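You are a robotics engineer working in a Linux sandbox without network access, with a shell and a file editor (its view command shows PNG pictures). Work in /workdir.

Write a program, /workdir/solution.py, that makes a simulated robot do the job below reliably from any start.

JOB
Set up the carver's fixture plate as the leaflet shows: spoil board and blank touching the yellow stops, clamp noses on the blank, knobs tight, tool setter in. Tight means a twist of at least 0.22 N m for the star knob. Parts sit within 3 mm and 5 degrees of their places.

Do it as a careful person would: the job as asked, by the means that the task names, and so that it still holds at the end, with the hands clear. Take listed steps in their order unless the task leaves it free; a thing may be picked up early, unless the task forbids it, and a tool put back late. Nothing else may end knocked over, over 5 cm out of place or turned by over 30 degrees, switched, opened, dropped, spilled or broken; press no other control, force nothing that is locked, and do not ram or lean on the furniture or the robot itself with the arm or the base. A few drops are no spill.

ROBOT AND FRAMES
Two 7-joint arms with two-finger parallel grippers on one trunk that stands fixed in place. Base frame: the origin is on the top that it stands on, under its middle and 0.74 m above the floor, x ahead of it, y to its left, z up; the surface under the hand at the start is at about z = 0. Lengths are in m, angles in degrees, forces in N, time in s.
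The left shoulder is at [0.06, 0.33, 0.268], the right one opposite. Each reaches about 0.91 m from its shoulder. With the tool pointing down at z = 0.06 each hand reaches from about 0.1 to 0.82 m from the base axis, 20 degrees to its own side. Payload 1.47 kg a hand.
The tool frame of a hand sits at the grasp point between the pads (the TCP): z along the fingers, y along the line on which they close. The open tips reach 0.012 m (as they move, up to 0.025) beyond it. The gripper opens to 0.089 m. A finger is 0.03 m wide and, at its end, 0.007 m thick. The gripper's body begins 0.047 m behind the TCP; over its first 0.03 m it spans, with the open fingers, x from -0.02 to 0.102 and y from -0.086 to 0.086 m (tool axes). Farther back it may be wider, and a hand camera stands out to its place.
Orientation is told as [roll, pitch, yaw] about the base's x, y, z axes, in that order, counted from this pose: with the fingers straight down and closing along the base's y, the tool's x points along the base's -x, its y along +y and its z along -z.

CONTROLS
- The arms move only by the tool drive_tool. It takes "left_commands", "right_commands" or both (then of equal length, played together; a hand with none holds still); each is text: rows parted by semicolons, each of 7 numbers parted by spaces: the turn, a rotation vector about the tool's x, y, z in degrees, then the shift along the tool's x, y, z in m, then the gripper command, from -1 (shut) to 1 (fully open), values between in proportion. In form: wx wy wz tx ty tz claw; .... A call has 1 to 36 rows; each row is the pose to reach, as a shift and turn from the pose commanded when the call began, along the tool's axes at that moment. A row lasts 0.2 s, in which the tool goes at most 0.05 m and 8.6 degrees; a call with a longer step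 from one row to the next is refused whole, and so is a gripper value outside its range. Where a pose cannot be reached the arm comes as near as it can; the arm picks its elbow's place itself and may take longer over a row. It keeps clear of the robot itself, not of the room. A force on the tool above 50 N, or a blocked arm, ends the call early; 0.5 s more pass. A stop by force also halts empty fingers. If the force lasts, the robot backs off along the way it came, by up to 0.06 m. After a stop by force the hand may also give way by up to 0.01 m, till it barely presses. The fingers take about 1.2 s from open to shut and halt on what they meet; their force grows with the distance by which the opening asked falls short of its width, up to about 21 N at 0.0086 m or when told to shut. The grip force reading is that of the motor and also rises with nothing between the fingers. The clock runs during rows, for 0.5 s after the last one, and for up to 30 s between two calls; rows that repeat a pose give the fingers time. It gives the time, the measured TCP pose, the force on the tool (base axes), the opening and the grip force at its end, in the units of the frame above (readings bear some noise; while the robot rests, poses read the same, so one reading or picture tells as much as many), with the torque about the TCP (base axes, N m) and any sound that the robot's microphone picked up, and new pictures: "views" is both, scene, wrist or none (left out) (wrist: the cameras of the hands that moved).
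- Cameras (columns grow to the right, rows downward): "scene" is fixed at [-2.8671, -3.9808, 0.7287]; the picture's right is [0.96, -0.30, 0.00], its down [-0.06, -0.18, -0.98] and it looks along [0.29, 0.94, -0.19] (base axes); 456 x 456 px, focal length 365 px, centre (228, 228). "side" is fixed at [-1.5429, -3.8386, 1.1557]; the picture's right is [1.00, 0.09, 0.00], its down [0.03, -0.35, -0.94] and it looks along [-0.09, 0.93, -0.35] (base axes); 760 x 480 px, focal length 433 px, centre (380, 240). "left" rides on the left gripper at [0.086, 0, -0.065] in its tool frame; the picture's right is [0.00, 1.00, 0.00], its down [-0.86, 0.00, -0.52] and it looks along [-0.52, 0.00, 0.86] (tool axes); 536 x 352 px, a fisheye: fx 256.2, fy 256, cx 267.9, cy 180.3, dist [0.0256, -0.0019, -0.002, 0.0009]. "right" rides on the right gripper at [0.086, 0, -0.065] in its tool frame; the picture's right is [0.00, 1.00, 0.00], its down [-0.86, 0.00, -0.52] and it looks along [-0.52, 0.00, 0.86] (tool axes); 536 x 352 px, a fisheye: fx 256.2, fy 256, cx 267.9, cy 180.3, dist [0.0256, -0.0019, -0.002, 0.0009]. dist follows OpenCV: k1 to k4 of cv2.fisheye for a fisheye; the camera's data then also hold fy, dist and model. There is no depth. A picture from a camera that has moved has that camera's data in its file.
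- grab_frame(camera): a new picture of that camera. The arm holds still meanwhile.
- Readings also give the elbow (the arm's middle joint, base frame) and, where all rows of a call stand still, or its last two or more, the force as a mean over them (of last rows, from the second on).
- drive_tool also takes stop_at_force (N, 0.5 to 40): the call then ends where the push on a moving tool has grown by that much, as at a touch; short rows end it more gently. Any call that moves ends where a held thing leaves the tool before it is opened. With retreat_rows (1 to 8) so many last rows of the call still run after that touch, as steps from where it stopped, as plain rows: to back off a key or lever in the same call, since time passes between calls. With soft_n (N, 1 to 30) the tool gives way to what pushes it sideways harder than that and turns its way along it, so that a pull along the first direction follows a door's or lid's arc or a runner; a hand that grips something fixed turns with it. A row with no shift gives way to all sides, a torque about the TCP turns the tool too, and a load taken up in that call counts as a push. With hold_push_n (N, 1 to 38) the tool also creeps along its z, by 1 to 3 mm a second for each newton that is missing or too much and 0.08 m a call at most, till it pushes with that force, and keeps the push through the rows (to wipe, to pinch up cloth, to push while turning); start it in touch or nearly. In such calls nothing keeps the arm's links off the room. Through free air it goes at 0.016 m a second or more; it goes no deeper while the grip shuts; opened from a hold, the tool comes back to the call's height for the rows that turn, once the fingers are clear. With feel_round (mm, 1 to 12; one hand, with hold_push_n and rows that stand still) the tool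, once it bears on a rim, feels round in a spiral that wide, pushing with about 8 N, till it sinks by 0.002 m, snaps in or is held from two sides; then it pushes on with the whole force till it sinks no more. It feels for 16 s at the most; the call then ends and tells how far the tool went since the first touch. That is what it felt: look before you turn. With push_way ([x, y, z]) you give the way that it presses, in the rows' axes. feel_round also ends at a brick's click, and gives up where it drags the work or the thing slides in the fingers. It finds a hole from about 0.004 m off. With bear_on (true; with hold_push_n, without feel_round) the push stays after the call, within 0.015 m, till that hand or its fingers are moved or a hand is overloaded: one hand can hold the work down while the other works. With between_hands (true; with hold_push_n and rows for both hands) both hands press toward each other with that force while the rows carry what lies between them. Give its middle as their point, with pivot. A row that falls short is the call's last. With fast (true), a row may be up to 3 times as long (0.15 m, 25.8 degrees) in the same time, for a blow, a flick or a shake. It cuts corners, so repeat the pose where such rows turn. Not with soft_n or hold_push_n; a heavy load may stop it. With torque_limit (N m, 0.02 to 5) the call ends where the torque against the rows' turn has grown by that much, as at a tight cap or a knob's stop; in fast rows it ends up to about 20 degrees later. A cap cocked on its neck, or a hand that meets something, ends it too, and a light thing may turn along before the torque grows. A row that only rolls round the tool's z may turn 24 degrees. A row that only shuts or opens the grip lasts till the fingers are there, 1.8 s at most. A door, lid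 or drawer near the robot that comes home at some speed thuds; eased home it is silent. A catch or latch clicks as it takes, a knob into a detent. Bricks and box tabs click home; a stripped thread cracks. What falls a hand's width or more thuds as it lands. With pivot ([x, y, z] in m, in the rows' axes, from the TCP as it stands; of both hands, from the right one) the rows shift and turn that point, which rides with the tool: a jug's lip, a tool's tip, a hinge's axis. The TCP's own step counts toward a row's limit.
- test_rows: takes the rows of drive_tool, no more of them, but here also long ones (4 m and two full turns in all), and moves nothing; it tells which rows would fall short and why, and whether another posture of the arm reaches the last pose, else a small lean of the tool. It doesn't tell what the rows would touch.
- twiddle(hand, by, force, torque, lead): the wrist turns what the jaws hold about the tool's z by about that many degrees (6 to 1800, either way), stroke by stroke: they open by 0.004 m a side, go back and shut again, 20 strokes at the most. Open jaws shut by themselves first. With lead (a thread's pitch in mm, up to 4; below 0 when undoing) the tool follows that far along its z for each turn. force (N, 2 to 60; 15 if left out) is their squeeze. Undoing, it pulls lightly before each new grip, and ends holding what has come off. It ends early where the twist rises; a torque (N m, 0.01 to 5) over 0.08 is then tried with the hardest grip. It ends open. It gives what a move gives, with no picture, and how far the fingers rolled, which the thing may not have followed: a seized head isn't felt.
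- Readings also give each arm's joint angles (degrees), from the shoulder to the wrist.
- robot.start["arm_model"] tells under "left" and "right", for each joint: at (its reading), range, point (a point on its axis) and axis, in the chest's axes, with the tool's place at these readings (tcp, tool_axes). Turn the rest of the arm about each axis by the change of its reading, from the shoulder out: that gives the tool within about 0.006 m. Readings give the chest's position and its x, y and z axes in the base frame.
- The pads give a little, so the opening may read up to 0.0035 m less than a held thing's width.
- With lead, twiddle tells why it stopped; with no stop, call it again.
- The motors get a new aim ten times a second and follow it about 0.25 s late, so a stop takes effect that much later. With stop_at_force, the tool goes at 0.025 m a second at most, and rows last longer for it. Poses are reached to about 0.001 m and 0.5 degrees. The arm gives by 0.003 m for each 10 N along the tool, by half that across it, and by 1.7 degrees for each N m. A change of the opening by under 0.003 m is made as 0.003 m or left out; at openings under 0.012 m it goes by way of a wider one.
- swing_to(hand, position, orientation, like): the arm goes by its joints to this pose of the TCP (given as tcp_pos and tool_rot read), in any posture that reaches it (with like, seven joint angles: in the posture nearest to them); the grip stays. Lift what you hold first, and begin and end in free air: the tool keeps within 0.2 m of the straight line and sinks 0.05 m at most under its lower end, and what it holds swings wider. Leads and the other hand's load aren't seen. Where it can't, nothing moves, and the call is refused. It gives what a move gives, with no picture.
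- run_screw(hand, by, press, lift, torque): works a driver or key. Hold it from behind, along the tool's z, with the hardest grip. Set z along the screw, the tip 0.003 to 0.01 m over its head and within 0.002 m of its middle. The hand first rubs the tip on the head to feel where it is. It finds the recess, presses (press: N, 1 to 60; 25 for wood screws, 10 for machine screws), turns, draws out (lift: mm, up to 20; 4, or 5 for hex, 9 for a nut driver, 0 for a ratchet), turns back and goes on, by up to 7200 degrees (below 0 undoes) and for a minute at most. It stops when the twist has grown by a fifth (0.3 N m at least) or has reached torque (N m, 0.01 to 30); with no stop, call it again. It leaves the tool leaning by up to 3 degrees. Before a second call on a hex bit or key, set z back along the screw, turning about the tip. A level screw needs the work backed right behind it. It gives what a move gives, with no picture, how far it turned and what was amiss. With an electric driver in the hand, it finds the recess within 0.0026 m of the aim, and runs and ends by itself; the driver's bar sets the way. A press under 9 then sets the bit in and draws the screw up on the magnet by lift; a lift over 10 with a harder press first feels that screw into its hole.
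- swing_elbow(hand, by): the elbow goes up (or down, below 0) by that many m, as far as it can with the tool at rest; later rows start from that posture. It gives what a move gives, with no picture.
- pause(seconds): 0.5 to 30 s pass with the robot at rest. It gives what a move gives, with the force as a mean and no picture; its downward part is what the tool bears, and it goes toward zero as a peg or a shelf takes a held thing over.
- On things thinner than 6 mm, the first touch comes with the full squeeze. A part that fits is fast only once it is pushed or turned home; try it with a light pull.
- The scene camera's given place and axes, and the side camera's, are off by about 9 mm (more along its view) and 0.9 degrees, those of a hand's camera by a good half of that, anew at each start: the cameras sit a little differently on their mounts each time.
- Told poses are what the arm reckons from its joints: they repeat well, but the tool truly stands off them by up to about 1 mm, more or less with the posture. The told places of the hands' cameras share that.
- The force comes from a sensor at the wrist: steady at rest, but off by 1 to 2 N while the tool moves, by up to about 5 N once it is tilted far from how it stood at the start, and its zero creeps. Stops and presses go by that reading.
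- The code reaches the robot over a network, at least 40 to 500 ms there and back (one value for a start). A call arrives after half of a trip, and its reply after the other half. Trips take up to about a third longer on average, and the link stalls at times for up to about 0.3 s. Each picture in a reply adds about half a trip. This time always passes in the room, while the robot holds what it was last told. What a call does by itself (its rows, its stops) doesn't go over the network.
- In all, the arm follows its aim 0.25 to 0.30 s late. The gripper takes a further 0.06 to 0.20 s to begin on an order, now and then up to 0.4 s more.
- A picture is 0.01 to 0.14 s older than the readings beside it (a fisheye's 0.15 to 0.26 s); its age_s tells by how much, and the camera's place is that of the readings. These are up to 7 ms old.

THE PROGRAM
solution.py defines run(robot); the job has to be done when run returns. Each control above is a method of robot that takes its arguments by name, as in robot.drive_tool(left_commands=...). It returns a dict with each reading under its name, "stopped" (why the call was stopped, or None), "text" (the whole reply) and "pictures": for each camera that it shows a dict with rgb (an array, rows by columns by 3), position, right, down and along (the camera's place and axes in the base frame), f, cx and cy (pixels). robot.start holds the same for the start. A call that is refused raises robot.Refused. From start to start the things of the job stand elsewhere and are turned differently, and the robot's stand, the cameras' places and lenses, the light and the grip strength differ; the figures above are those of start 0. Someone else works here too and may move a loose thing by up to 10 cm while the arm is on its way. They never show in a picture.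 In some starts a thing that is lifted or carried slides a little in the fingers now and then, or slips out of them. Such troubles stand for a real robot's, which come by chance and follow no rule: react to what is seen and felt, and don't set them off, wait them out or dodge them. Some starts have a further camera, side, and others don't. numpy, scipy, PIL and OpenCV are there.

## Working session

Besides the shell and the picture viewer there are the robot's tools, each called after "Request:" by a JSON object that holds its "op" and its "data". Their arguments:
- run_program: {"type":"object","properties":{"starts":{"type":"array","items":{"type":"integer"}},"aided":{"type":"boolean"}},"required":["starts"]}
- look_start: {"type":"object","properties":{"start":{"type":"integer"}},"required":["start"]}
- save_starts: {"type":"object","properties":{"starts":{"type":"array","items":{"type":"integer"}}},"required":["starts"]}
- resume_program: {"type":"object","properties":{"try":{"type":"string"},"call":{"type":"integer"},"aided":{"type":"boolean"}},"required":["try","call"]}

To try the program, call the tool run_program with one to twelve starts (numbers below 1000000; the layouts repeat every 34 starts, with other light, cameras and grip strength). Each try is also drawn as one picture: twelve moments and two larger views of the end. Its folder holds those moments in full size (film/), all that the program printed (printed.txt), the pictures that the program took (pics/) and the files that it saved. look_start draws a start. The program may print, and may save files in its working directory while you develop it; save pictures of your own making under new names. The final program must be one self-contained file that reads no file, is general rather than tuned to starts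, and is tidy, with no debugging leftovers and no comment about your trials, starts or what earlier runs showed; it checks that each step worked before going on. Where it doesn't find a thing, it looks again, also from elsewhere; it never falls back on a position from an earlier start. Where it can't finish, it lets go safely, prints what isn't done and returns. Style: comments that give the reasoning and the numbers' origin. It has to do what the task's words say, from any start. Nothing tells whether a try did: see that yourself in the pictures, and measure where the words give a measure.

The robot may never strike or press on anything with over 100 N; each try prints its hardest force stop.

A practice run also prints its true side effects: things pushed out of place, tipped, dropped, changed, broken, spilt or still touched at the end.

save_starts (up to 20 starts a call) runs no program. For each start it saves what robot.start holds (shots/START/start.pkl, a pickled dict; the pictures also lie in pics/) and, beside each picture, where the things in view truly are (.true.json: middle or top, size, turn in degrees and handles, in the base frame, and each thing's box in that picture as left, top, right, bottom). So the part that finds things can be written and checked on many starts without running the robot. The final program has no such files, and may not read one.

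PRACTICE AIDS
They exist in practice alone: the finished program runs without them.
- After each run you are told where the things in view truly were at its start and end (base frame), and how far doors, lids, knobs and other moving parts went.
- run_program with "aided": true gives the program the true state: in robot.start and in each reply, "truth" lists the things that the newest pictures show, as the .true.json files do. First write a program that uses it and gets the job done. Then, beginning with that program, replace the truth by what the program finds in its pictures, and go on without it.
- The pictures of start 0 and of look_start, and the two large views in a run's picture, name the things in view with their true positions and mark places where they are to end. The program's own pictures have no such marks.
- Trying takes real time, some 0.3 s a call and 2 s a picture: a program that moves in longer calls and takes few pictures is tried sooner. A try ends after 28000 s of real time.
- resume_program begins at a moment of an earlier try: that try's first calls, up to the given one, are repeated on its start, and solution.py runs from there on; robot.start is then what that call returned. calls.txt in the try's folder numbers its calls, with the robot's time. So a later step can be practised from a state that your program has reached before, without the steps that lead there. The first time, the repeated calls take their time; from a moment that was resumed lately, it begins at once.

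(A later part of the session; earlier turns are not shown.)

Request:
{"op": "run_program", "data": {"starts": [2,3,5,11,15,17], "aided": true}}

```text
start 2: the program ran to its end; ended at 1211 s after 508 calls; force stops 0; side effects: none; picture: runs/055_start2/film.png
truly, at the start (base frame, m): yellow stop middle [0.306, 0.445, 0.018], turned -7.0 degrees; red heel post middle [0.428, 0.669, 0.021], turned 43.0 degrees; blue strap clamp middle [0.397, -0.202, 0.005], turned -23.0 degrees; yellow stop middle [0.451, 0.188, 0.018], turned 10.0 degrees; red heel post middle [0.186, 0.298, 0.021], turned 8.0 degrees; blue strap clamp middle [0.433, -0.036, 0.005], turned -11.0 degrees; yellow stop middle [0.295, 0.356, 0.008], turned 57.0 degrees; red heel post middle [0.465, 0.104, 0.021], turned 45.0 degrees; blue strap clamp middle [0.226, -0.16, 0.005], turned -116.0 degrees; spoil board middle [0.155, 0.507, 0.005], turned -144.0 degrees; thick carving blank middle [0.359, 0.463, 0.009], turned -91.0 degrees; green tool setter middle [0.076, 0.072, 0.016], turned -144.0 degrees; star knob middle [0.229, 0.021, 0.012], turned -157.0 degrees; star knob middle [0.16, 0.179, 0.012], turned 73.0 degrees; star knob middle [0.379, -0.286, 0.012], turned -156.0 degrees; leaflet middle [0.624, 0.091, 0.133], turned -88.0 degrees
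truly, at the end (base frame, m): yellow stop middle [0.333, 0.296, 0.023], turned -31.0 degrees; red heel post middle [0.428, 0.669, 0.021], turned 43.0 degrees; blue strap clamp middle [0.397, -0.202, 0.005], turned -23.0 degrees; yellow stop middle [0.369, 0.248, 0.023], turned -22.0 degrees; red heel post middle [0.186, 0.298, 0.021], turned 8.0 degrees; blue strap clamp middle [0.433, -0.036, 0.005], turned -11.0 degrees; yellow stop middle [0.369, 0.148, 0.023], turned 165.0 degrees; red heel post middle [0.465, 0.104, 0.021], turned 45.0 degrees; blue strap clamp middle [0.226, -0.16, 0.005], turned -116.0 degrees; spoil board middle [0.338, 0.251, 0.046], turned 44.0 degrees; thick carving blank middle [0.359, 0.464, 0.009], turned -91.0 degrees; green tool setter middle [0.076, 0.072, 0.016], turned -144.0 degrees; star knob middle [0.229, 0.021, 0.012], turned -157.0 degrees; star knob middle [0.16, 0.179, 0.012], turned 73.0 degrees; star knob middle [0.379, -0.286, 0.012], turned -156.0 degrees
TEST DROP spoil board
spoil board: test drop.
spoil board: no hand can get at it.
TEST DROP spoil board
spoil board: test drop.
TEST DROP spoil board
spoil board: test drop.
spoil board: the fingers did not close on it.
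spoil board: it is no longer where it was.
spoil board: it is no longer where it was.
spoil board: it is no longer where it was.
spoil board: it is no longer where it was.
spoil board: it is no longer where it was.
spoil board: it is no longer where it was.
spoil board: it is no longer where it was.
spoil board: it is no longer where it was.
spoil board: it is no longer where it was.
spoil board: it is no longer where it was.
spoil board: it is no longer where it was.
spoil board: it is no longer where it was.
spoil board: it is no longer where it was.
spoil board: it is no longer where it was.
spoil board: none is to be seen.
Giving up: the spoil board could not be put in its place.
Not done: spoil board, blank.
calls 509 cpu 132

start 3: the program ran to its end; ended at 4630 s after 1948 calls; force stops 0; side effects: none; picture: runs/055_start3/film.png
truly, at the start (base frame, m): yellow stop middle [0.068, 0.175, 0.018], turned -4.0 degrees; red heel post middle [0.523, 0.398, 0.021], turned -47.0 degrees; blue strap clamp middle [0.469, -0.39, 0.005], turned 156.0 degrees; yellow stop middle [0.411, 0.471, 0.018], turned 143.0 degrees; red heel post middle [0.257, 0.355, 0.021], turned 49.0 degrees; blue strap clamp middle [0.37, -0.266, 0.005], turned 118.0 degrees; yellow stop middle [0.201, 0.242, 0.018], turned 28.0 degrees; red heel post middle [0.513, 0.129, 0.021], turned 4.0 degrees; blue strap clamp middle [0.046, -0.144, 0.005], turned -74.0 degrees; spoil board middle [0.258, 0.257, 0.005], turned -89.0 degrees; thick carving blank middle [0.341, 0.313, 0.009], turned -90.0 degrees; green tool setter middle [0.29, -0.226, 0.016], turned -86.0 degrees; star knob middle [0.334, -0.391, 0.012], turned -2.0 degrees; star knob middle [0.453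, -0.258, 0.012], turned 88.0 degrees; star knob middle [0.223, -0.252, 0.012], turned -95.0 degrees; drilled post block middle [0.453, 0.273, 0.01], turned -90.0 degrees
truly, at the end (base frame, m): red heel post middle [0.523, 0.398, 0.021], turned -47.0 degrees; blue strap clamp middle [0.469, -0.39, 0.005], turned 156.0 degrees; yellow stop middle [0.333, 0.097, 0.023], turned -174.0 degrees; red heel post middle [0.579, 0.199, 0.021], turned -4.0 degrees; blue strap clamp middle [0.37, -0.266, 0.005], turned 118.0 degrees; yellow stop middle [0.37, 0.048, 0.023], turned 30.0 degrees; red heel post middle [0.513, 0.129, 0.021], turned 4.0 degrees; blue strap clamp middle [0.046, -0.144, 0.005], turned -74.0 degrees; spoil board middle [0.333, -0.002, 0.023], turned -90.0 degrees; thick carving blank middle [0.323, 0.016, 0.044], turned 103.0 degrees; green tool setter middle [0.29, -0.226, 0.016], turned -86.0 degrees; star knob middle [0.334, -0.391, 0.012], turned -2.0 degrees; star knob middle [0.453, -0.258, 0.012], turned 88.0 degrees; star knob middle [0.223, -0.252, 0.012], turned -95.0 degrees
il board: test drop.
Looking from elsewhere: the left arm finds no free way.
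spoil board: it does not sit in the fingers as planned.
spoil board: it does not sit in the fingers as planned.
spoil board: there is no room to set it down as it is held.
TEST DROP blank
blank: test drop.
Looking from elsewhere: the left arm finds no free way.
blank: none is to be seen.
blank: none is to be seen.
Looking from elsewhere: the left arm finds no free way.
blank: none is to be seen.
blank: none is to be seen.
blank: none is to be seen.
blank: none is to be seen.
Looking from elsewhere: the left arm finds no free way.
Looking from elsewhere: the left arm finds no free way.
blank: none is to be seen.
blank: none is to be seen.
Looking from elsewhere: the left arm finds no free way.
Looking from elsewhere: the left arm finds no free way.
blank: none is to be seen.
blank: none is to be seen.
Looking from elsewhere: the left arm finds no free way.
blank: none is to be seen.
blank: none is to be seen.
Looking from elsewhere: the left arm finds no free way.
blank: none is to be seen.
blank: none is to be seen.
Looking from elsewhere: the left arm finds no free way.
blank: none is to be seen.
blank: none is to be seen.
Looking from elsewhere: the left arm finds no free way.
blank: none is to be seen.
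blank: none is to be seen.
Looking from elsewhere: the left arm finds no free way.
blank: none is to be seen.
Giving up: the blank could not be put in its place.
Not done: blank.
calls 1949 cpu 530

start 5: the program ran to its end; ended at 3386 s after 1494 calls; force stops 0; side effects: none; picture: runs/055_start5/film.png
truly, at the start (base frame, m): yellow stop middle [0.625, 0.459, 0.018], turned 171.0 degrees; red heel post middle [0.274, 0.592, 0.021], turned 77.0 degrees; blue strap clamp middle [0.365, 0.004, 0.005], turned 139.0 degrees; yellow stop middle [0.286, 0.388, 0.018], turned -77.0 degrees; red heel post middle [0.502, 0.616, 0.021], turned -141.0 degrees; blue strap clamp middle [0.489, -0.104, 0.005], turned -52.0 degrees; yellow stop middle [0.292, 0.487, 0.018], turned -137.0 degrees; red heel post middle [0.489, 0.323, 0.021], turned -8.0 degrees; blue strap clamp middle [0.301, -0.11, 0.005], turned 40.0 degrees; spoil board middle [0.171, 0.531, 0.005], turned 109.0 degrees; thick carving blank middle [0.351, 0.451, 0.009], turned -88.0 degrees; green tool setter middle [0.485, 0.01, 0.016], turned 172.0 degrees; star knob middle [0.131, 0.06, 0.012], turned -3.0 degrees; star knob middle [0.341, -0.182, 0.012], turned -5.0 degrees; star knob middle [0.201, -0.22, 0.012], turned 7.0 degrees; leaflet middle [0.629, 0.207, 0.133], turned -89.0 degrees
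truly, at the end (base frame, m): red heel post middle [0.274, 0.592, 0.021], turned 77.0 degrees; blue strap clamp middle [0.365, 0.004, 0.005], turned 139.0 degrees; yellow stop middle [0.369, 0.148, 0.023], turned -125.0 degrees; red heel post middle [0.502, 0.616, 0.021], turned -141.0 degrees; blue strap clamp middle [0.489, -0.104, 0.005], turned -52.0 degrees; yellow stop middle [0.333, 0.296, 0.023], turned 146.0 degrees; red heel post middle [0.489, 0.323, 0.021], turned -8.0 degrees; blue strap clamp middle [0.301, -0.11, 0.005], turned 40.0 degrees; spoil board middle [0.38, 0.296, 0.035], turned 52.0 degrees; thick carving blank middle [0.351, 0.451, 0.009], turned -88.0 degrees; green tool setter middle [0.485, 0.01, 0.016], turned 172.0 degrees; star knob middle [0.131, 0.06, 0.012], turned -3.0 degrees; star knob middle [0.341, -0.182, 0.012], turned -5.0 degrees; star knob middle [0.201, -0.22, 0.012], turned 7.0 degrees
TEST DROP spoil board
spoil board: test drop.
spoil board: none is to be seen.
spoil board: none is to be seen.
spoil board: none is to be seen.
spoil board: none is to be seen.
spoil board: none is to be seen.
spoil board: none is to be seen.
spoil board: none is to be seen.
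spoil board: none is to be seen.
spoil board: none is to be seen.
spoil board: none is to be seen.
spoil board: none is to be seen.
spoil board: none is to be seen.
spoil board: none is to be seen.
spoil board: none is to be seen.
spoil board: none is to be seen.
spoil board: none is to be seen.
spoil board: none is to be seen.
spoil board: none is to be seen.
spoil board: none is to be seen.
Giving up: the spoil board could not be put in its place.
Not done: spoil board, blank.
calls 1495 cpu 389

start 11: the program ran to its end; ended at 1836 s after 836 calls; force stops 0; side effects: none; picture: runs/055_start11/film.png
truly, at the start (base frame, m): yellow stop middle [0.097, 0.196, 0.018], turned 4.0 degrees; red heel post middle [0.49, 0.448, 0.021], turned -110.0 degrees; blue strap clamp middle [0.426, -0.042, 0.005], turned 180.0 degrees; yellow stop middle [0.475, 0.366, 0.018], turned -75.0 degrees; red heel post middle [0.396, 0.554, 0.021], turned 140.0 degrees; blue strap clamp middle [0.383, -0.258, 0.005], turned -26.0 degrees; yellow stop middle [0.111, 0.24, 0.018], turned -83.0 degrees; red heel post middle [0.444, 0.12, 0.021], turned 23.0 degrees; blue strap clamp middle [0.127, -0.06, 0.005], turned -73.0 degrees; spoil board middle [0.072, 0.476, 0.005], turned -18.0 degrees; thick carving blank middle [0.308, 0.435, 0.009], turned -93.0 degrees; green tool setter middle [0.315, -0.238, 0.016], turned 168.0 degrees; star knob middle [0.175, -0.186, 0.012], turned 24.0 degrees; star knob middle [0.252, -0.076, 0.012], turned -27.0 degrees; star knob middle [0.429, -0.142, 0.012], turned 48.0 degrees; drilled post block middle [0.403, 0.423, 0.01], turned -90.0 degrees
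truly, at the end (base frame, m): yellow stop middle [0.319, 0.098, 0.023], turned 23.0 degrees; red heel post middle [0.49, 0.448, 0.021], turned -110.0 degrees; blue strap clamp middle [0.426, -0.042, 0.005], turned 180.0 degrees; yellow stop middle [0.283, 0.247, 0.023], turned -152.0 degrees; red heel post middle [0.396, 0.554, 0.021], turned 140.0 degrees; blue strap clamp middle [0.383, -0.258, 0.005], turned -26.0 degrees; yellow stop middle [0.319, 0.198, 0.023], turned -52.0 degrees; red heel post middle [0.444, 0.12, 0.021], turned 23.0 degrees; blue strap clamp middle [0.127, -0.06, 0.005], turned -73.0 degrees; spoil board middle [0.265, 0.259, 0.046], turned 90.0 degrees; thick carving blank middle [0.308, 0.435, 0.009], turned -93.0 degrees; green tool setter middle [0.315, -0.238, 0.016], turned 168.0 degrees; star knob middle [0.175, -0.186, 0.012], turned 24.0 degrees; star knob middle [0.252, -0.076, 0.012], turned -27.0 degrees; star knob middle [0.429, -0.142, 0.012], turned 48.0 degrees
TEST DROP spoil board
spoil board: test drop.
spoil board: the fingers did not close on it.
spoil board: the fingers did not close on it.
spoil board: the fingers did not close on it.
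spoil board: the fingers did not close on it.
spoil board: the fingers did not close on it.
spoil board: it is no longer where it was.
spoil board: it is no longer where it was.
spoil board: it is no longer where it was.
spoil board: none is to be seen.
spoil board: it is no longer where it was.
spoil board: none is to be seen.
spoil board: it is no longer where it was.
spoil board: it is no longer where it was.
spoil board: none is to be seen.
spoil board: it is no longer where it was.
spoil board: it is no longer where it was.
spoil board: it is no longer where it was.
spoil board: it is no longer where it was.
spoil board: it is no longer where it was.
Giving up: the spoil board could not be put in its place.
Not done: spoil board, blank.
calls 837 cpu 174

start 15: the program ran to its end; ended at 1188 s after 576 calls; force stops 0; side effects: none; picture: runs/055_start15/film.png
truly, at the start (base frame, m): yellow stop middle [0.489, 0.345, 0.018], turned -159.0 degrees; red heel post middle [0.184, 0.293, 0.021], turned -64.0 degrees; blue strap clamp middle [0.101, 0.078, 0.005], turned -134.0 degrees; yellow stop middle [0.466, 0.598, 0.018], turned -122.0 degrees; red heel post middle [0.476, 0.191, 0.021], turned 7.0 degrees; blue strap clamp middle [0.42, -0.233, 0.005], turned -68.0 degrees; yellow stop middle [0.142, 0.231, 0.018], turned -133.0 degrees; red heel post middle [0.572, 0.425, 0.021], turned 35.0 degrees; blue strap clamp middle [0.206, -0.138, 0.005], turned -67.0 degrees; spoil board middle [0.153, 0.529, 0.005], turned 129.0 degrees; thick carving blank middle [0.322, 0.521, 0.009], turned -87.0 degrees; green tool setter middle [0.339, -0.24, 0.016], turned 62.0 degrees; star knob middle [0.285, -0.032, 0.012], turned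 -23.0 degrees; star knob middle [0.392, -0.308, 0.012], turned -158.0 degrees; star knob middle [0.351, -0.118, 0.012], turned -52.0 degrees; leaflet middle [0.62, 0.103, 0.133], turned -93.0 degrees
truly, at the end (base frame, m): yellow stop middle [0.37, 0.148, 0.023], turned 108.0 degrees; red heel post middle [0.184, 0.293, 0.021], turned -64.0 degrees; blue strap clamp middle [0.101, 0.078, 0.005], turned -134.0 degrees; red heel post middle [0.476, 0.191, 0.021], turned 7.0 degrees; blue strap clamp middle [0.42, -0.233, 0.005], turned -68.0 degrees; yellow stop middle [0.369, 0.248, 0.023], turned -61.0 degrees; red heel post middle [0.572, 0.425, 0.021], turned 35.0 degrees; blue strap clamp middle [0.206, -0.138, 0.005], turned -67.0 degrees; spoil board middle [0.32, 0.214, 0.035], turned 87.0 degrees; thick carving blank middle [0.322, 0.521, 0.009], turned -87.0 degrees; green tool setter middle [0.339, -0.24, 0.016], turned 62.0 degrees; star knob middle [0.285, -0.032, 0.012], turned -23.0 degrees; star knob middle [0.392, -0.308, 0.012], turned -158.0 degrees; star knob middle [0.351, -0.118, 0.012], turned -52.0 degrees
TEST DROP spoil board
spoil board: test drop.
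spoil board: it does not sit in the fingers as planned.
spoil board: it does not sit in the fingers as planned.
spoil board: it does not sit in the fingers as planned.
spoil board: it does not sit in the fingers as planned.
spoil board: it does not sit in the fingers as planned.
spoil board: it does not sit in the fingers as planned.
spoil board: it does not sit in the fingers as planned.
spoil board: it does not sit in the fingers as planned.
spoil board: it does not sit in the fingers as planned.
spoil board: it does not sit in the fingers as planned.
spoil board: it does not sit in the fingers as planned.
spoil board: it does not sit in the fingers as planned.
spoil board: it does not sit in the fingers as planned.
spoil board: it does not sit in the fingers as planned.
spoil board: it does not sit in the fingers as planned.
spoil board: it does not sit in the fingers as planned.
spoil board: it does not sit in the fingers as planned.
spoil board: it does not sit in the fingers as planned.
spoil board: it does not sit in the fingers as planned.
Giving up: the spoil board could not be put in its place.
Not done: spoil board, blank.
calls 577 cpu 122

start 17: the program ran to its end; ended at 2023 s after 960 calls; force stops 0; side effects: none; picture: runs/055_start17/film.png
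truly, at the start (base frame, m): yellow stop middle [0.595, 0.12, 0.018], turned -84.0 degrees; red heel post middle [0.073, 0.182, 0.021], turned -52.0 degrees; blue strap clamp middle [0.228, -0.293, 0.005], turned -104.0 degrees; yellow stop middle [0.193, -0.002, 0.018], turned 154.0 degrees; red heel post middle [0.487, -0.115, 0.021], turned 0.0 degrees; blue strap clamp middle [0.296, -0.561, 0.005], turned -144.0 degrees; yellow stop middle [0.484, 0.055, 0.018], turned -138.0 degrees; red heel post middle [0.432, 0.063, 0.021], turned 55.0 degrees; blue strap clamp middle [0.075, -0.478, 0.005], turned 14.0 degrees; spoil board middle [0.258, 0.173, 0.005], turned -89.0 degrees; thick carving blank middle [0.335, 0.182, 0.009], turned -93.0 degrees; green tool setter middle [0.194, -0.589, 0.016], turned 101.0 degrees; star knob middle [0.489, -0.01, 0.012], turned 171.0 degrees; star knob middle [0.16, -0.084, 0.012], turned -71.0 degrees; star knob middle [0.308, -0.311, 0.012], turned -63.0 degrees; leaflet middle [0.622, -0.132, 0.133], turned -90.0 degrees
truly, at the end (base frame, m): red heel post middle [0.073, 0.182, 0.021], turned -52.0 degrees; blue strap clamp middle [0.228, -0.293, 0.005], turned -104.0 degrees; yellow stop middle [0.369, -0.052, 0.023], turned -94.0 degrees; red heel post middle [0.487, -0.115, 0.021], turned 0.0 degrees; blue strap clamp middle [0.296, -0.561, 0.005], turned -144.0 degrees; yellow stop middle [0.333, -0.003, 0.023], turned -123.0 degrees; red heel post middle [0.432, 0.063, 0.021], turned 55.0 degrees; blue strap clamp middle [0.075, -0.478, 0.005], turned 14.0 degrees; spoil board middle [0.337, -0.127, 0.046], turned 103.0 degrees; thick carving blank middle [0.335, 0.182, 0.009], turned -93.0 degrees;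 green tool setter middle [0.194, -0.589, 0.016], turned 101.0 degrees; star knob middle [0.489, -0.01, 0.012], turned 171.0 degrees; star knob middle [0.16, -0.084, 0.012], turned -71.0 degrees; star knob middle [0.308, -0.311, 0.012], turned -63.0 degrees
yellow stop: the left arm finds no free way.
yellow stop: the left arm finds no free way.
yellow stop: the left arm finds no free way.
TEST DROP spoil board
spoil board: test drop.
TEST DROP spoil board
spoil board: test drop.
TEST DROP spoil board
spoil board: test drop.
spoil board: the fingers did not close on it.
spoil board: the fingers did not close on it.
spoil board: the fingers did not close on it.
spoil board: the fingers did not close on it.
spoil board: the fingers did not close on it.
spoil board: the fingers did not close on it.
spoil board: the fingers did not close on it.
spoil board: it is no longer where it was.
spoil board: none is to be seen.
spoil board: none is to be seen.
spoil board: none is to be seen.
spoil board: none is to be seen.
spoil board: none is to be seen.
spoil board: none is to be seen.
spoil board: none is to be seen.
spoil board: none is to be seen.
Giving up: the spoil board could not be put in its place.
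Not done: spoil board, blank.
calls 961 cpu 234
```

```bash
cd /workdir && ls && wc -l src/*.py && diff <(cat /tmp/src_d/e_plans.py) src/e_plans.py; for f in a_parts b_vision c_motion d_bench f_job; do diff /tmp/src_d/$f.py src/$f.py; done; cp /tmp/final_d.py /workdir/solution.py
```

```text
__pycache__
a1.txt
a2.txt
ba.pkl
ba.py
ba2.py
base.py
build.sh
cam.py
carve.py
carve_left.pkl
carve_right.pkl
cases
cl.py
col.py
dims.py
dry.py
e1.py
e2.py
e3.py
e4.py
e5.py
e6.py
e7.py
e8.py
e9.py
e_x.py
ed.py
endg.py
endm.py
fin.py
kin.py
knobs.pkl
lay.py
lib.py
m6.py
mk_resume.py
mont.py
mp.py
pics
pv.py
rp.py
runs
seq.py
sheet.py
shots
solution.py
src
start0
t1.py
t10.py
t11.py
t12.py
t13.py
t14.py
t15.py
t16.py
t17.py
t18.py
t19.py
t2.py
t20.py
t21.py
t22.py
t23.py
t24.py
t25.py
t26.py
t27.py
t28.py
t29.py
t3.py
t30.py
t31.py
t32.py
t33.py
t34.py
t35.py
t36.py
t37.py
t38.py
t39.py
t4.py
t40.py
t41.py
t42.py
t43.py
t44.py
t45.py
t46.py
t47.py
t48.py
t49.py
t5.py
t50.py
t51.py
t52.py
t53.py
t54.py
t55.py
t56.py
t57.py
t58.py
t59.py
t6.py
t60.py
t61.py
t62.py
t63.py
t64.py
t65.py
t66.py
t67.py
t68.py
t69.py
t7.py
t70.py
t71.py
t72.py
t73.py
t74.py
t75.py
t76.py
t77.py
t78.py
t79.py
t8.py
t80.py
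t81.py
t82.py
t83.py
t84.py
t85.py
t86.py
t87.py
t88.py
t89.py
t9.py
t90.py
t91.py
t92.py
t93.py
t94.py
t95.py
t96.py
t97.py
t98.py
t99.py
tr.py
v
v1_solution.txt
x_boards.py
x_drag.py
x_drop.py
x_dropb.py
x_guard.py
x_links.py
x_push.py
x_resume.py
x_slant.py
x_slant2.py
x_strand.py
x_survey.py
x_swing.py
xl.pkl
   291 src/a_parts.py
   573 src/b_vision.py
   483 src/c_motion.py
   340 src/d_bench.py
    57 src/dev.py
   283 src/e_plans.py
   489 src/f_job.py
  2516 total
63a64,77
> def edge_grasps(shape, T, roll):
>     """The ways to pinch a board that leans on a long side, by a hand that leans so much less than it does.
> 
>     The pads then hold it by two opposite edges, and the tips pass 4 mm below the lower one.
>     """
>     for (_, _, point, _), flip, tilt in itertools.product(shape.pinches, (0, 180), (0, 20)):
>         hand = turn(X, -roll * np.sign(T[2, 1])) @ tool_pose((0, 0, 0), flip)
>         corners = apply(inv(hand), shape.corners - point)
>         width, depth = np.ptp(corners[:, 1]), abs(corners[corners[:, 1].argmax(), 2]) + 0.004
>         hand = shift(point) @ hand @ turn(Y, tilt) @ shift((depth / np.cos(np.radians(tilt)) - tip_reach(width)) * Z)
>         if workable(T @ hand):
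>             yield Grasp(T @ hand, inv(hand), width)
> 
> 
116,117c130,131
<     A plumb hand is preferred to a tilted one; anyhow: failing both, a cramped grasp will do, even one aslant.
<     twist: the most by which the upper arm may be twisted.
---
>     A plumb hand is preferred to a tilted one; anyhow: failing both, a cramped grasp will do, even one aslant
>     or by a board's edges. twist: the most by which the upper arm may be twisted.
119,123c133,138
<     relief = bench.relief(without=part)
<     deliveries = {}
<     last_resorts = [((0, *TILTS), True, 0), (TILTS, True, SLANT)]
<     for tilts, cramped, slant in [((0,), False, 0), (TILTS, False, 0)] + last_resorts * anyhow:
<         options = list(grasps(part.shape, part.T, tilts, cramped))
---
>     shape, relief, deliveries = part.shape, bench.relief(without=part), {}
>     plain = [(grasps(shape, part.T, tilts), 0) for tilts in ((0,), TILTS)]
>     last_resorts = [(grasps(shape, part.T, (0, *TILTS), True), 0), (grasps(shape, part.T, TILTS, True), SLANT)]
>     last_resorts += [(edge_grasps(shape, part.T, roll), 0) for roll in np.arange(10, part.lean, 10) if shape in BOARDS]
>     for options, slant in plain + last_resorts if anyhow else plain:
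>         options = list(options)
133c148
<             key = (way.arm, *grasp.held[:3, 2 * (part.shape.spin < 180):].round(4).flat)
---
>             key = (way.arm, *grasp.held[:3, 2 * (shape.spin < 180):].round(4).flat)
135c150
<                 deliveries[key] = plan_delivery(way.arm, part.shape, grasp, goals, relief, square)
---
>                 deliveries[key] = plan_delivery(way.arm, shape, grasp, goals, relief, square)
145a161,162
>     if shape in BOARDS:
>         return [[UPRIGHT]] + [[pose(T[:3, :3])]] * bool(T[2, 2] < 0.99)
283c283,284
<                     plan = plan_move(bench, part, self.goals(step), twist, step.shape is KNOB, step.shape in BOARDS)
---
>                     flat = step.shape in BOARDS and part.lean < 10
>                     plan = plan_move(bench, part, self.goals(step), twist, square=step.shape is KNOB, anyhow=flat)
```

```bash
cd /workdir && cat src/a_parts.py
```

```text
"""Set up the carver's fixture plate in the leaflet's order.

Stops, spoil board, blank, heel posts, clamps, knobs and tool setter are found with the hand
cameras by fitting their outlines, carried by whichever arm has room, and seated by touch.
Lengths are in m and angles in degrees unless a name says otherwise; poses are 4 x 4 matrices.
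"""
import collections
import copy
import functools
import itertools

import cv2
import numpy as np
from numpy.linalg import inv, norm
from scipy.ndimage import maximum_filter1d
from scipy.optimize import least_squares
from scipy.sparse.csgraph import dijkstra
from scipy.spatial import ConvexHull
from scipy.spatial.distance import cdist
from scipy.spatial.transform import Rotation

# ------------------------------------------------------------------------------------ geometry

X, Y, Z = np.eye(3)


class Trouble(Exception):
    """A step did not work out; the message says why."""


def pose(rotation=np.eye(3), position=(0, 0, 0)):
    T = np.eye(4)
    T[:3, :3], T[:3, 3] = rotation, position
    return T


def shift(position):
    return pose(position=position)


def turn(axis, degrees):
    return pose(Rotation.from_rotvec(np.multiply(axis, degrees), degrees=True).as_matrix())


def apply(T, points):
    return np.asarray(points) @ T[:3, :3].T + T[:3, 3]


def unit(v):
    return v / (norm(v, axis=-1, keepdims=True) + 1e-12)


def angle(u, v):
    return np.degrees(np.arccos(np.clip(unit(u) @ unit(v), -1, 1)))


def rotation_between(A, B):
    """Rotation vector (radians, base axes) that takes pose A's axes to pose B's."""
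    return Rotation.from_matrix(B[:3, :3] @ A[:3, :3].T).as_rotvec()


def blend(A, B, share):
    R = Rotation.from_rotvec(share * rotation_between(A, B)).as_matrix() @ A[:3, :3]
    return pose(R, A[:3, 3] + share * (B[:3, 3] - A[:3, 3]))


def ramp(value, low, high):
    return np.clip((value - low) / (high - low), 0, 1)


def disc(radius):
    return cv2.getStructuringElement(cv2.MORPH_ELLIPSE, (2 * radius + 1,) * 2)


def lathe(*profile):
    """Corners of a convex turned body, from (radius, height) pairs."""
    a = np.radians(np.arange(0, 360, 15))
    return np.vstack([np.c_[r * np.cos(a), r * np.sin(a), np.full(len(a), z)] for r, z in profile])


def box(low, high):
    return np.array(list(itertools.product(*zip(low, high))))


def slab(length, width, height):
    return box((-length / 2, -width / 2, 0), (length / 2, width / 2, height))


def beyond(corners, points):
    """How far points lie outside a convex body as seen from above, below zero inside."""
    sides = ConvexHull(corners[:, :2]).equations
    return (points[..., :2] @ sides[:, :2].T + sides[:, 2]).max(-1)


def skin(pieces, spacing=0.004):
    """Points that cover the surfaces of convex pieces, for clearance checks."""
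    points = []
    for piece in pieces:
        for a, b, c in piece[ConvexHull(piece).simplices]:
            n = int(max(norm(b - a), norm(c - a), norm(c - b)) / spacing) + 1
            i, j = np.triu_indices(n + 1)
            points.append(a + np.outer(i / n, b - a) + np.outer((j - i) / n, c - a))
    points = np.vstack(points)
    return points[np.unique(np.round(points / spacing * 1.3), axis=0, return_index=True)[1]]


# ------------------------------------------------------------------------------- the kit's parts
# All sizes are those of the kit, measured from close views with a calibrated hand camera.
# A part's frame has its origin in the middle of its underside and z up as it is fitted.

class Shape:
    """A kind of part.

    pieces: convex bodies in its colour;
    marks: bodies in another colour, each with the side from which it hides the pieces;
    rests: (turn, yaws, rarity) for each way it can lie on a level top;
    pinches: (closing axis, width, point to hold, how far the tips may pass below that point);
    spin: the turn about z after which it looks the same again;
    reversed: the turn that stands the pieces on their heads in the same place, which only the marks give away.
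    """

    def __init__(self, name, pieces, rests, pinches=(), spin=360, marks=(), count=1):
        self.name, self.pieces, self.rests, self.pinches = name, pieces, rests, pinches
        self.spin, self.marks, self.count, self.kind = spin, marks, count, self
        self.corners = np.vstack(list(pieces) + [corners for corners, _ in marks])
        self.height = self.corners[:, 2].max()
        self.middle = Z * self.height / 2
        self.radius = norm(self.corners - self.middle, axis=1).max()
        self.skin = skin(pieces)
        self.reversed = shift((pieces[0][:, 2].min() + pieces[0][:, 2].max()) * Z) @ UPSIDE_DOWN

    def looking(self, pieces):
        """The same kind of part with another outline."""
        other = copy.copy(self)
        other.pieces, other.marks = pieces, ()
        return other

    def lowest(self, T):
        return apply(T, self.corners)[:, 2].min()

    def resting(self, turned, xy, level):
        """The pose with the given turn, its middle over xy and its lowest point on level."""
        return shift([*(np.asarray(xy[:2]) - apply(turned, self.middle)[:2]), level - self.lowest(turned)]) @ turned


UPRIGHT, UPSIDE_DOWN, ON_SIDE, ON_END = np.eye(4), turn(X, 180), turn(X, 90), turn(Y, -90)
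ROUND = 15
ROUND_RESTS = [(UPRIGHT, [0], 0), (ON_END, range(0, 360, 20), 0.03), (UPSIDE_DOWN, [0], 0.1)]
FLAT_RESTS = [(UPRIGHT, range(0, 180, 10), 0)]
SPIGOT = 0.013


def pin_shape(name, radius, height):
    """The tips end 6 mm above the head's shoulder, and so above the plate; lying, it can also be held endwise."""
    pieces = [lathe((0.0033, 0), (0.0045, 0.002), (0.0045, SPIGOT)), lathe((radius, SPIGOT), (radius, height))]
    pinches = [(Y, 2 * radius, 0.029 * Z, 0.01), (Z, height, height / 2 * Z, 0.006)]
    return Shape(name, pieces, ROUND_RESTS, pinches, ROUND, count=3)


def board_shape(name, thickness):
    """Held 25 mm off the middle, the fingers come down between the studs and the stops."""
    pinches = [(Y, 0.056, np.array([x, 0, thickness / 2]), 0.003)
               for x in (0, -0.025, 0.025, -0.05, 0.05, -0.075, 0.075)]
    return Shape(name, [slab(0.18, 0.056, thickness)], FLAT_RESTS, pinches, 180)


STOP = pin_shape("yellow stop", 0.008, 0.036)
POST = pin_shape("red heel post", 0.011, 0.041)
SPOIL = board_shape("spoil board", 0.010)
BLANK = board_shape("blank", 0.018)
BLOCK = Shape("post block", [slab(0.17, 0.096, 0.02)], FLAT_RESTS)

# The clamp's x points to its bevelled nose; the hole lies off the middle, toward the nose.
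CLAMP_HOLE = np.array([0.009, 0, 0])
CLAMP = Shape(
    "strap clamp",
    [np.array([(x, y, z) for y in (-0.012, 0.012)
               for x, z in ((0.041, 0), (0.041, 0.003), (0.028, 0.01), (-0.041, 0.01), (-0.041, 0))])],
    [(UPRIGHT, range(0, 360, 12), 0), (ON_END, range(0, 360, 30), 0.1),
     (ON_SIDE, range(0, 360, 12), 0.2), (inv(ON_SIDE), range(0, 360, 12), 0.2)],
    [(axis, width, np.array([x, 0, 0.005]), 0.003)
     for x in (0.009, -0.008, 0.021, -0.028) for axis, width in ((Y, 0.024), (Z, 0.01))]
    + [(X, 0.082, 0.005 * Z, 0.004)],
    marks=[(lathe((0.0045, 0.01)) + CLAMP_HOLE, Z), (lathe((0.0045, 0)) + CLAMP_HOLE, -Z)], count=3)

# Six lobes round a core, on a brass hub. The first lobe lies on x, so pads along y meet two each.
# Toppled, it stands on one lobe or two, or leans at 52 degrees on two and the hub.
KNOB = Shape(
    "star knob",
    [lathe((0.0145, 0.011), (0.0145, 0.023))]
    + [apply(turn(Z, a), lathe((0.005, 0.011), (0.005, 0.023))[::2] + 0.0125 * X) for a in range(0, 360, 60)],
    [(UPRIGHT, range(0, 60, 15), 0), (UPSIDE_DOWN, range(0, 60, 15), 0.1)]
    + [(toppled, range(0, 360, 20), 0.1) for toppled in (ON_END, ON_SIDE, turn(X, 52))],
    [(Y, 0.032, 0.017 * Z, 0.008), (Z, 0.023, 0.0115 * Z, 0.008)], 60,
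    [(lathe((0.008, 0), (0.008, 0.011)), 0 * Z)], count=3)

SETTER = Shape("tool setter", [lathe((0.0152, 0), (0.016, 0.0008), (0.016, 0.0255))],
               [(UPRIGHT, [0], 0), (ON_END, range(0, 360, 20), 0.1), (UPSIDE_DOWN, [0], 0.1)],
               [(Y, 0.032, 0.02 * Z, 0.007)], ROUND, [(lathe((0.009, 0.0255), (0.009, 0.031)), Z)])

PINS, BOARDS, WOODS = (STOP, POST), (SPOIL, BLANK), (SPOIL, BLANK, BLOCK)
COLOURS = [(STOP,), (POST,), WOODS, (CLAMP,), (KNOB,), (SETTER,)]
SHAPES = sum(COLOURS, ())

# The plate's frame has its origin on the top face, under the blank's middle, with x toward the
# leaflet and y toward the end stop, as the leaflet's view from above has it.
PLATE_TOP = 0.018
PLATE_BODY = box((-0.11, -0.145, -PLATE_TOP), (0.11, 0.145, 0))
STOP_HOLES = [(0, 0.0982), (0.0362, 0.05), (0.0362, -0.05)]
# A pin can shift this far off its hole's axis before it bears on the wall.
PLAY = 0.0008
POST_HOLES = [(0.088, 0), (-0.088, 0.048), (-0.088, -0.048)]
POCKET, POCKET_DEPTH = (0.07, -0.108), 0.008
SUNK = {STOP: SPIGOT, POST: SPIGOT, SETTER: POCKET_DEPTH}
STACK = SPOIL.height + BLANK.height
STUDS = [(0.05, 0), (-0.05, 0.048), (-0.05, -0.048)]
STUD_HEIGHT = 0.045
STUD_BODIES = [lathe((0.004, 0), (0.004, STUD_HEIGHT)) + (*xy, 0) for xy in STUDS]
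PLAIN_HOLES = [(0.088, 0.1), (0.088, 0.05), (0.088, -0.05), (-0.04, 0.125), (-0.04, -0.125),
               (-0.088, 0.1), (-0.088, 0), (-0.088, -0.1)]
# Circles to sight on: (middle, outer radius, the part whose colour it has).
DARK = "dark hole"
RINGS = ([(xy, 0.012, STOP) for xy in STOP_HOLES] + [(xy, 0.012, POST) for xy in POST_HOLES]
         + [(POCKET, 0.0233, SETTER)])
CIRCLES = RINGS + [(xy, 0.0049, DARK) for xy in PLAIN_HOLES]

# The leaflet leans back on a stand, at 60 degrees; its frame has its origin in the middle of its foot.
LEAFLET_BODY = np.array([(x, y, z) for y in (-0.21, 0.21) for x, z in ((0, 0), (0.15, 0.265), (0.193, 0))])
LEAFLET_FACES = np.vstack([np.unique(ConvexHull(LEAFLET_BODY).equations.round(6), axis=0), (0, 0, 1, -0.265)])

# The robot's fixed parts as balls (x, y, z, radius): the mast's foot and bracket, its pole, which
# leans back by 1 in 4, and its head; then the column under a shoulder, from the shoulder's foot.
MAST = np.array([(0, 0, 0.02, 0.055), (0, 0, 0.07, 0.045), (0.04, 0, 0.1, 0.037), (-0.05, 0, 0.1, 0.04)]
                + [(0.03 - z / 4, 0, z, 0.025) for z in np.arange(0.13, 0.77, 0.03)] + [(-0.16, 0, 0.82, 0.07)])
COLUMN = np.array([(0, 0, 0.01, 0.068)] + [(0, 0, z, 0.057) for z in np.arange(0.05, 0.24, 0.045)])
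COLUMN_BODIES = [lathe((0.066, 0), (0.066, 0.014)), lathe((0.052, 0), (0.052, 0.3))]

# ------------------------------------------------------------------------------------- the hand

FULL_OPENING = 0.089
FINGER_WIDTH = 0.03
PAD_HALF_WIDTH = FINGER_WIDTH / 2 + 0.001
NO_LOAD = np.zeros((0, 3))
# The tool's axes at zero roll, pitch and yaw, and the camera's nominal mount, both as specified.
TOOL_DOWN = pose(np.diag([-1.0, 1, -1]))
CAMERA_MOUNT = pose(np.array([Y, unit(np.array([-0.856, 0, -0.517])), unit(np.array([-0.517, 0, 0.856]))]).T,
                    (0.086, 0, -0.065))


def tip_reach(opening):
    """How far the tips stand beyond the TCP: they swing on links of 55 mm (from touching a top)."""
    return np.sqrt(0.055 ** 2 - ((opening - 0.017) / 2) ** 2) - 0.0296


def hand_boxes(opening):
    """The gripper as (low, high) boxes in its tool frame, sized from the other hand's pictures."""
    w, tip = opening / 2, tip_reach(opening)
    finger = [((-PAD_HALF_WIDTH, w, tip - 0.04), (PAD_HALF_WIDTH, w + 0.007, tip)),
              ((-0.009, w, tip - 0.042), (0.009, w + 0.0135, tip - 0.007)),
              ((-0.015, w - 0.004, tip - 0.058), (0.015, w + 0.025, tip - 0.04)),
              ((-0.015, 0.02, tip - 0.1), (0.015, min(w + 0.05, 0.087), tip - 0.058))]
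    mirrored = [((a[0], -b[1], a[2]), (b[0], -a[1], b[2])) for a, b in finger]
    body = [((-0.024, -0.054, -0.08), (0.034, 0.054, -0.047)),
            ((-0.036, -0.054, -0.17), (0.038, 0.054, -0.08)),
            ((-0.057, -0.02, -0.125), (-0.03, 0.02, -0.078)),
            ((0.035, -0.01, -0.127), (0.08, 0.01, -0.088)),
            ((0.074, -0.016, -0.1), (0.11, 0.016, -0.062)),
            ((-0.046, -0.046, -0.29), (0.046, 0.046, -0.17))]
    return np.array(finger + mirrored + body)


def hand_corners(opening):
    return np.vstack([box(low, high) for low, high in hand_boxes(opening)])


@functools.cache
def hand_skin(*openings):
    """Points all over the hand, with its fingers at each of the openings."""
    fingers = [box(*size) for opening in openings for size in hand_boxes(opening)[:8]]
    return np.vstack([skin(fingers, 0.004), skin([box(*size) for size in hand_boxes(0)[8:]], 0.009),
                      *(hand_corners(opening) for opening in openings)])


@functools.cache
def hand_shell(opening):
    """A coarser skin, for keeping the hand off the walls and the leaflet."""
    return np.vstack([skin([box(*size) for size in hand_boxes(opening)[:-1]], 0.025), hand_corners(opening)[:-8]])


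def tool_pose(position, yaw, pitch=0):
    return shift(position) @ turn(Z, yaw) @ turn(Y, pitch) @ TOOL_DOWN
```

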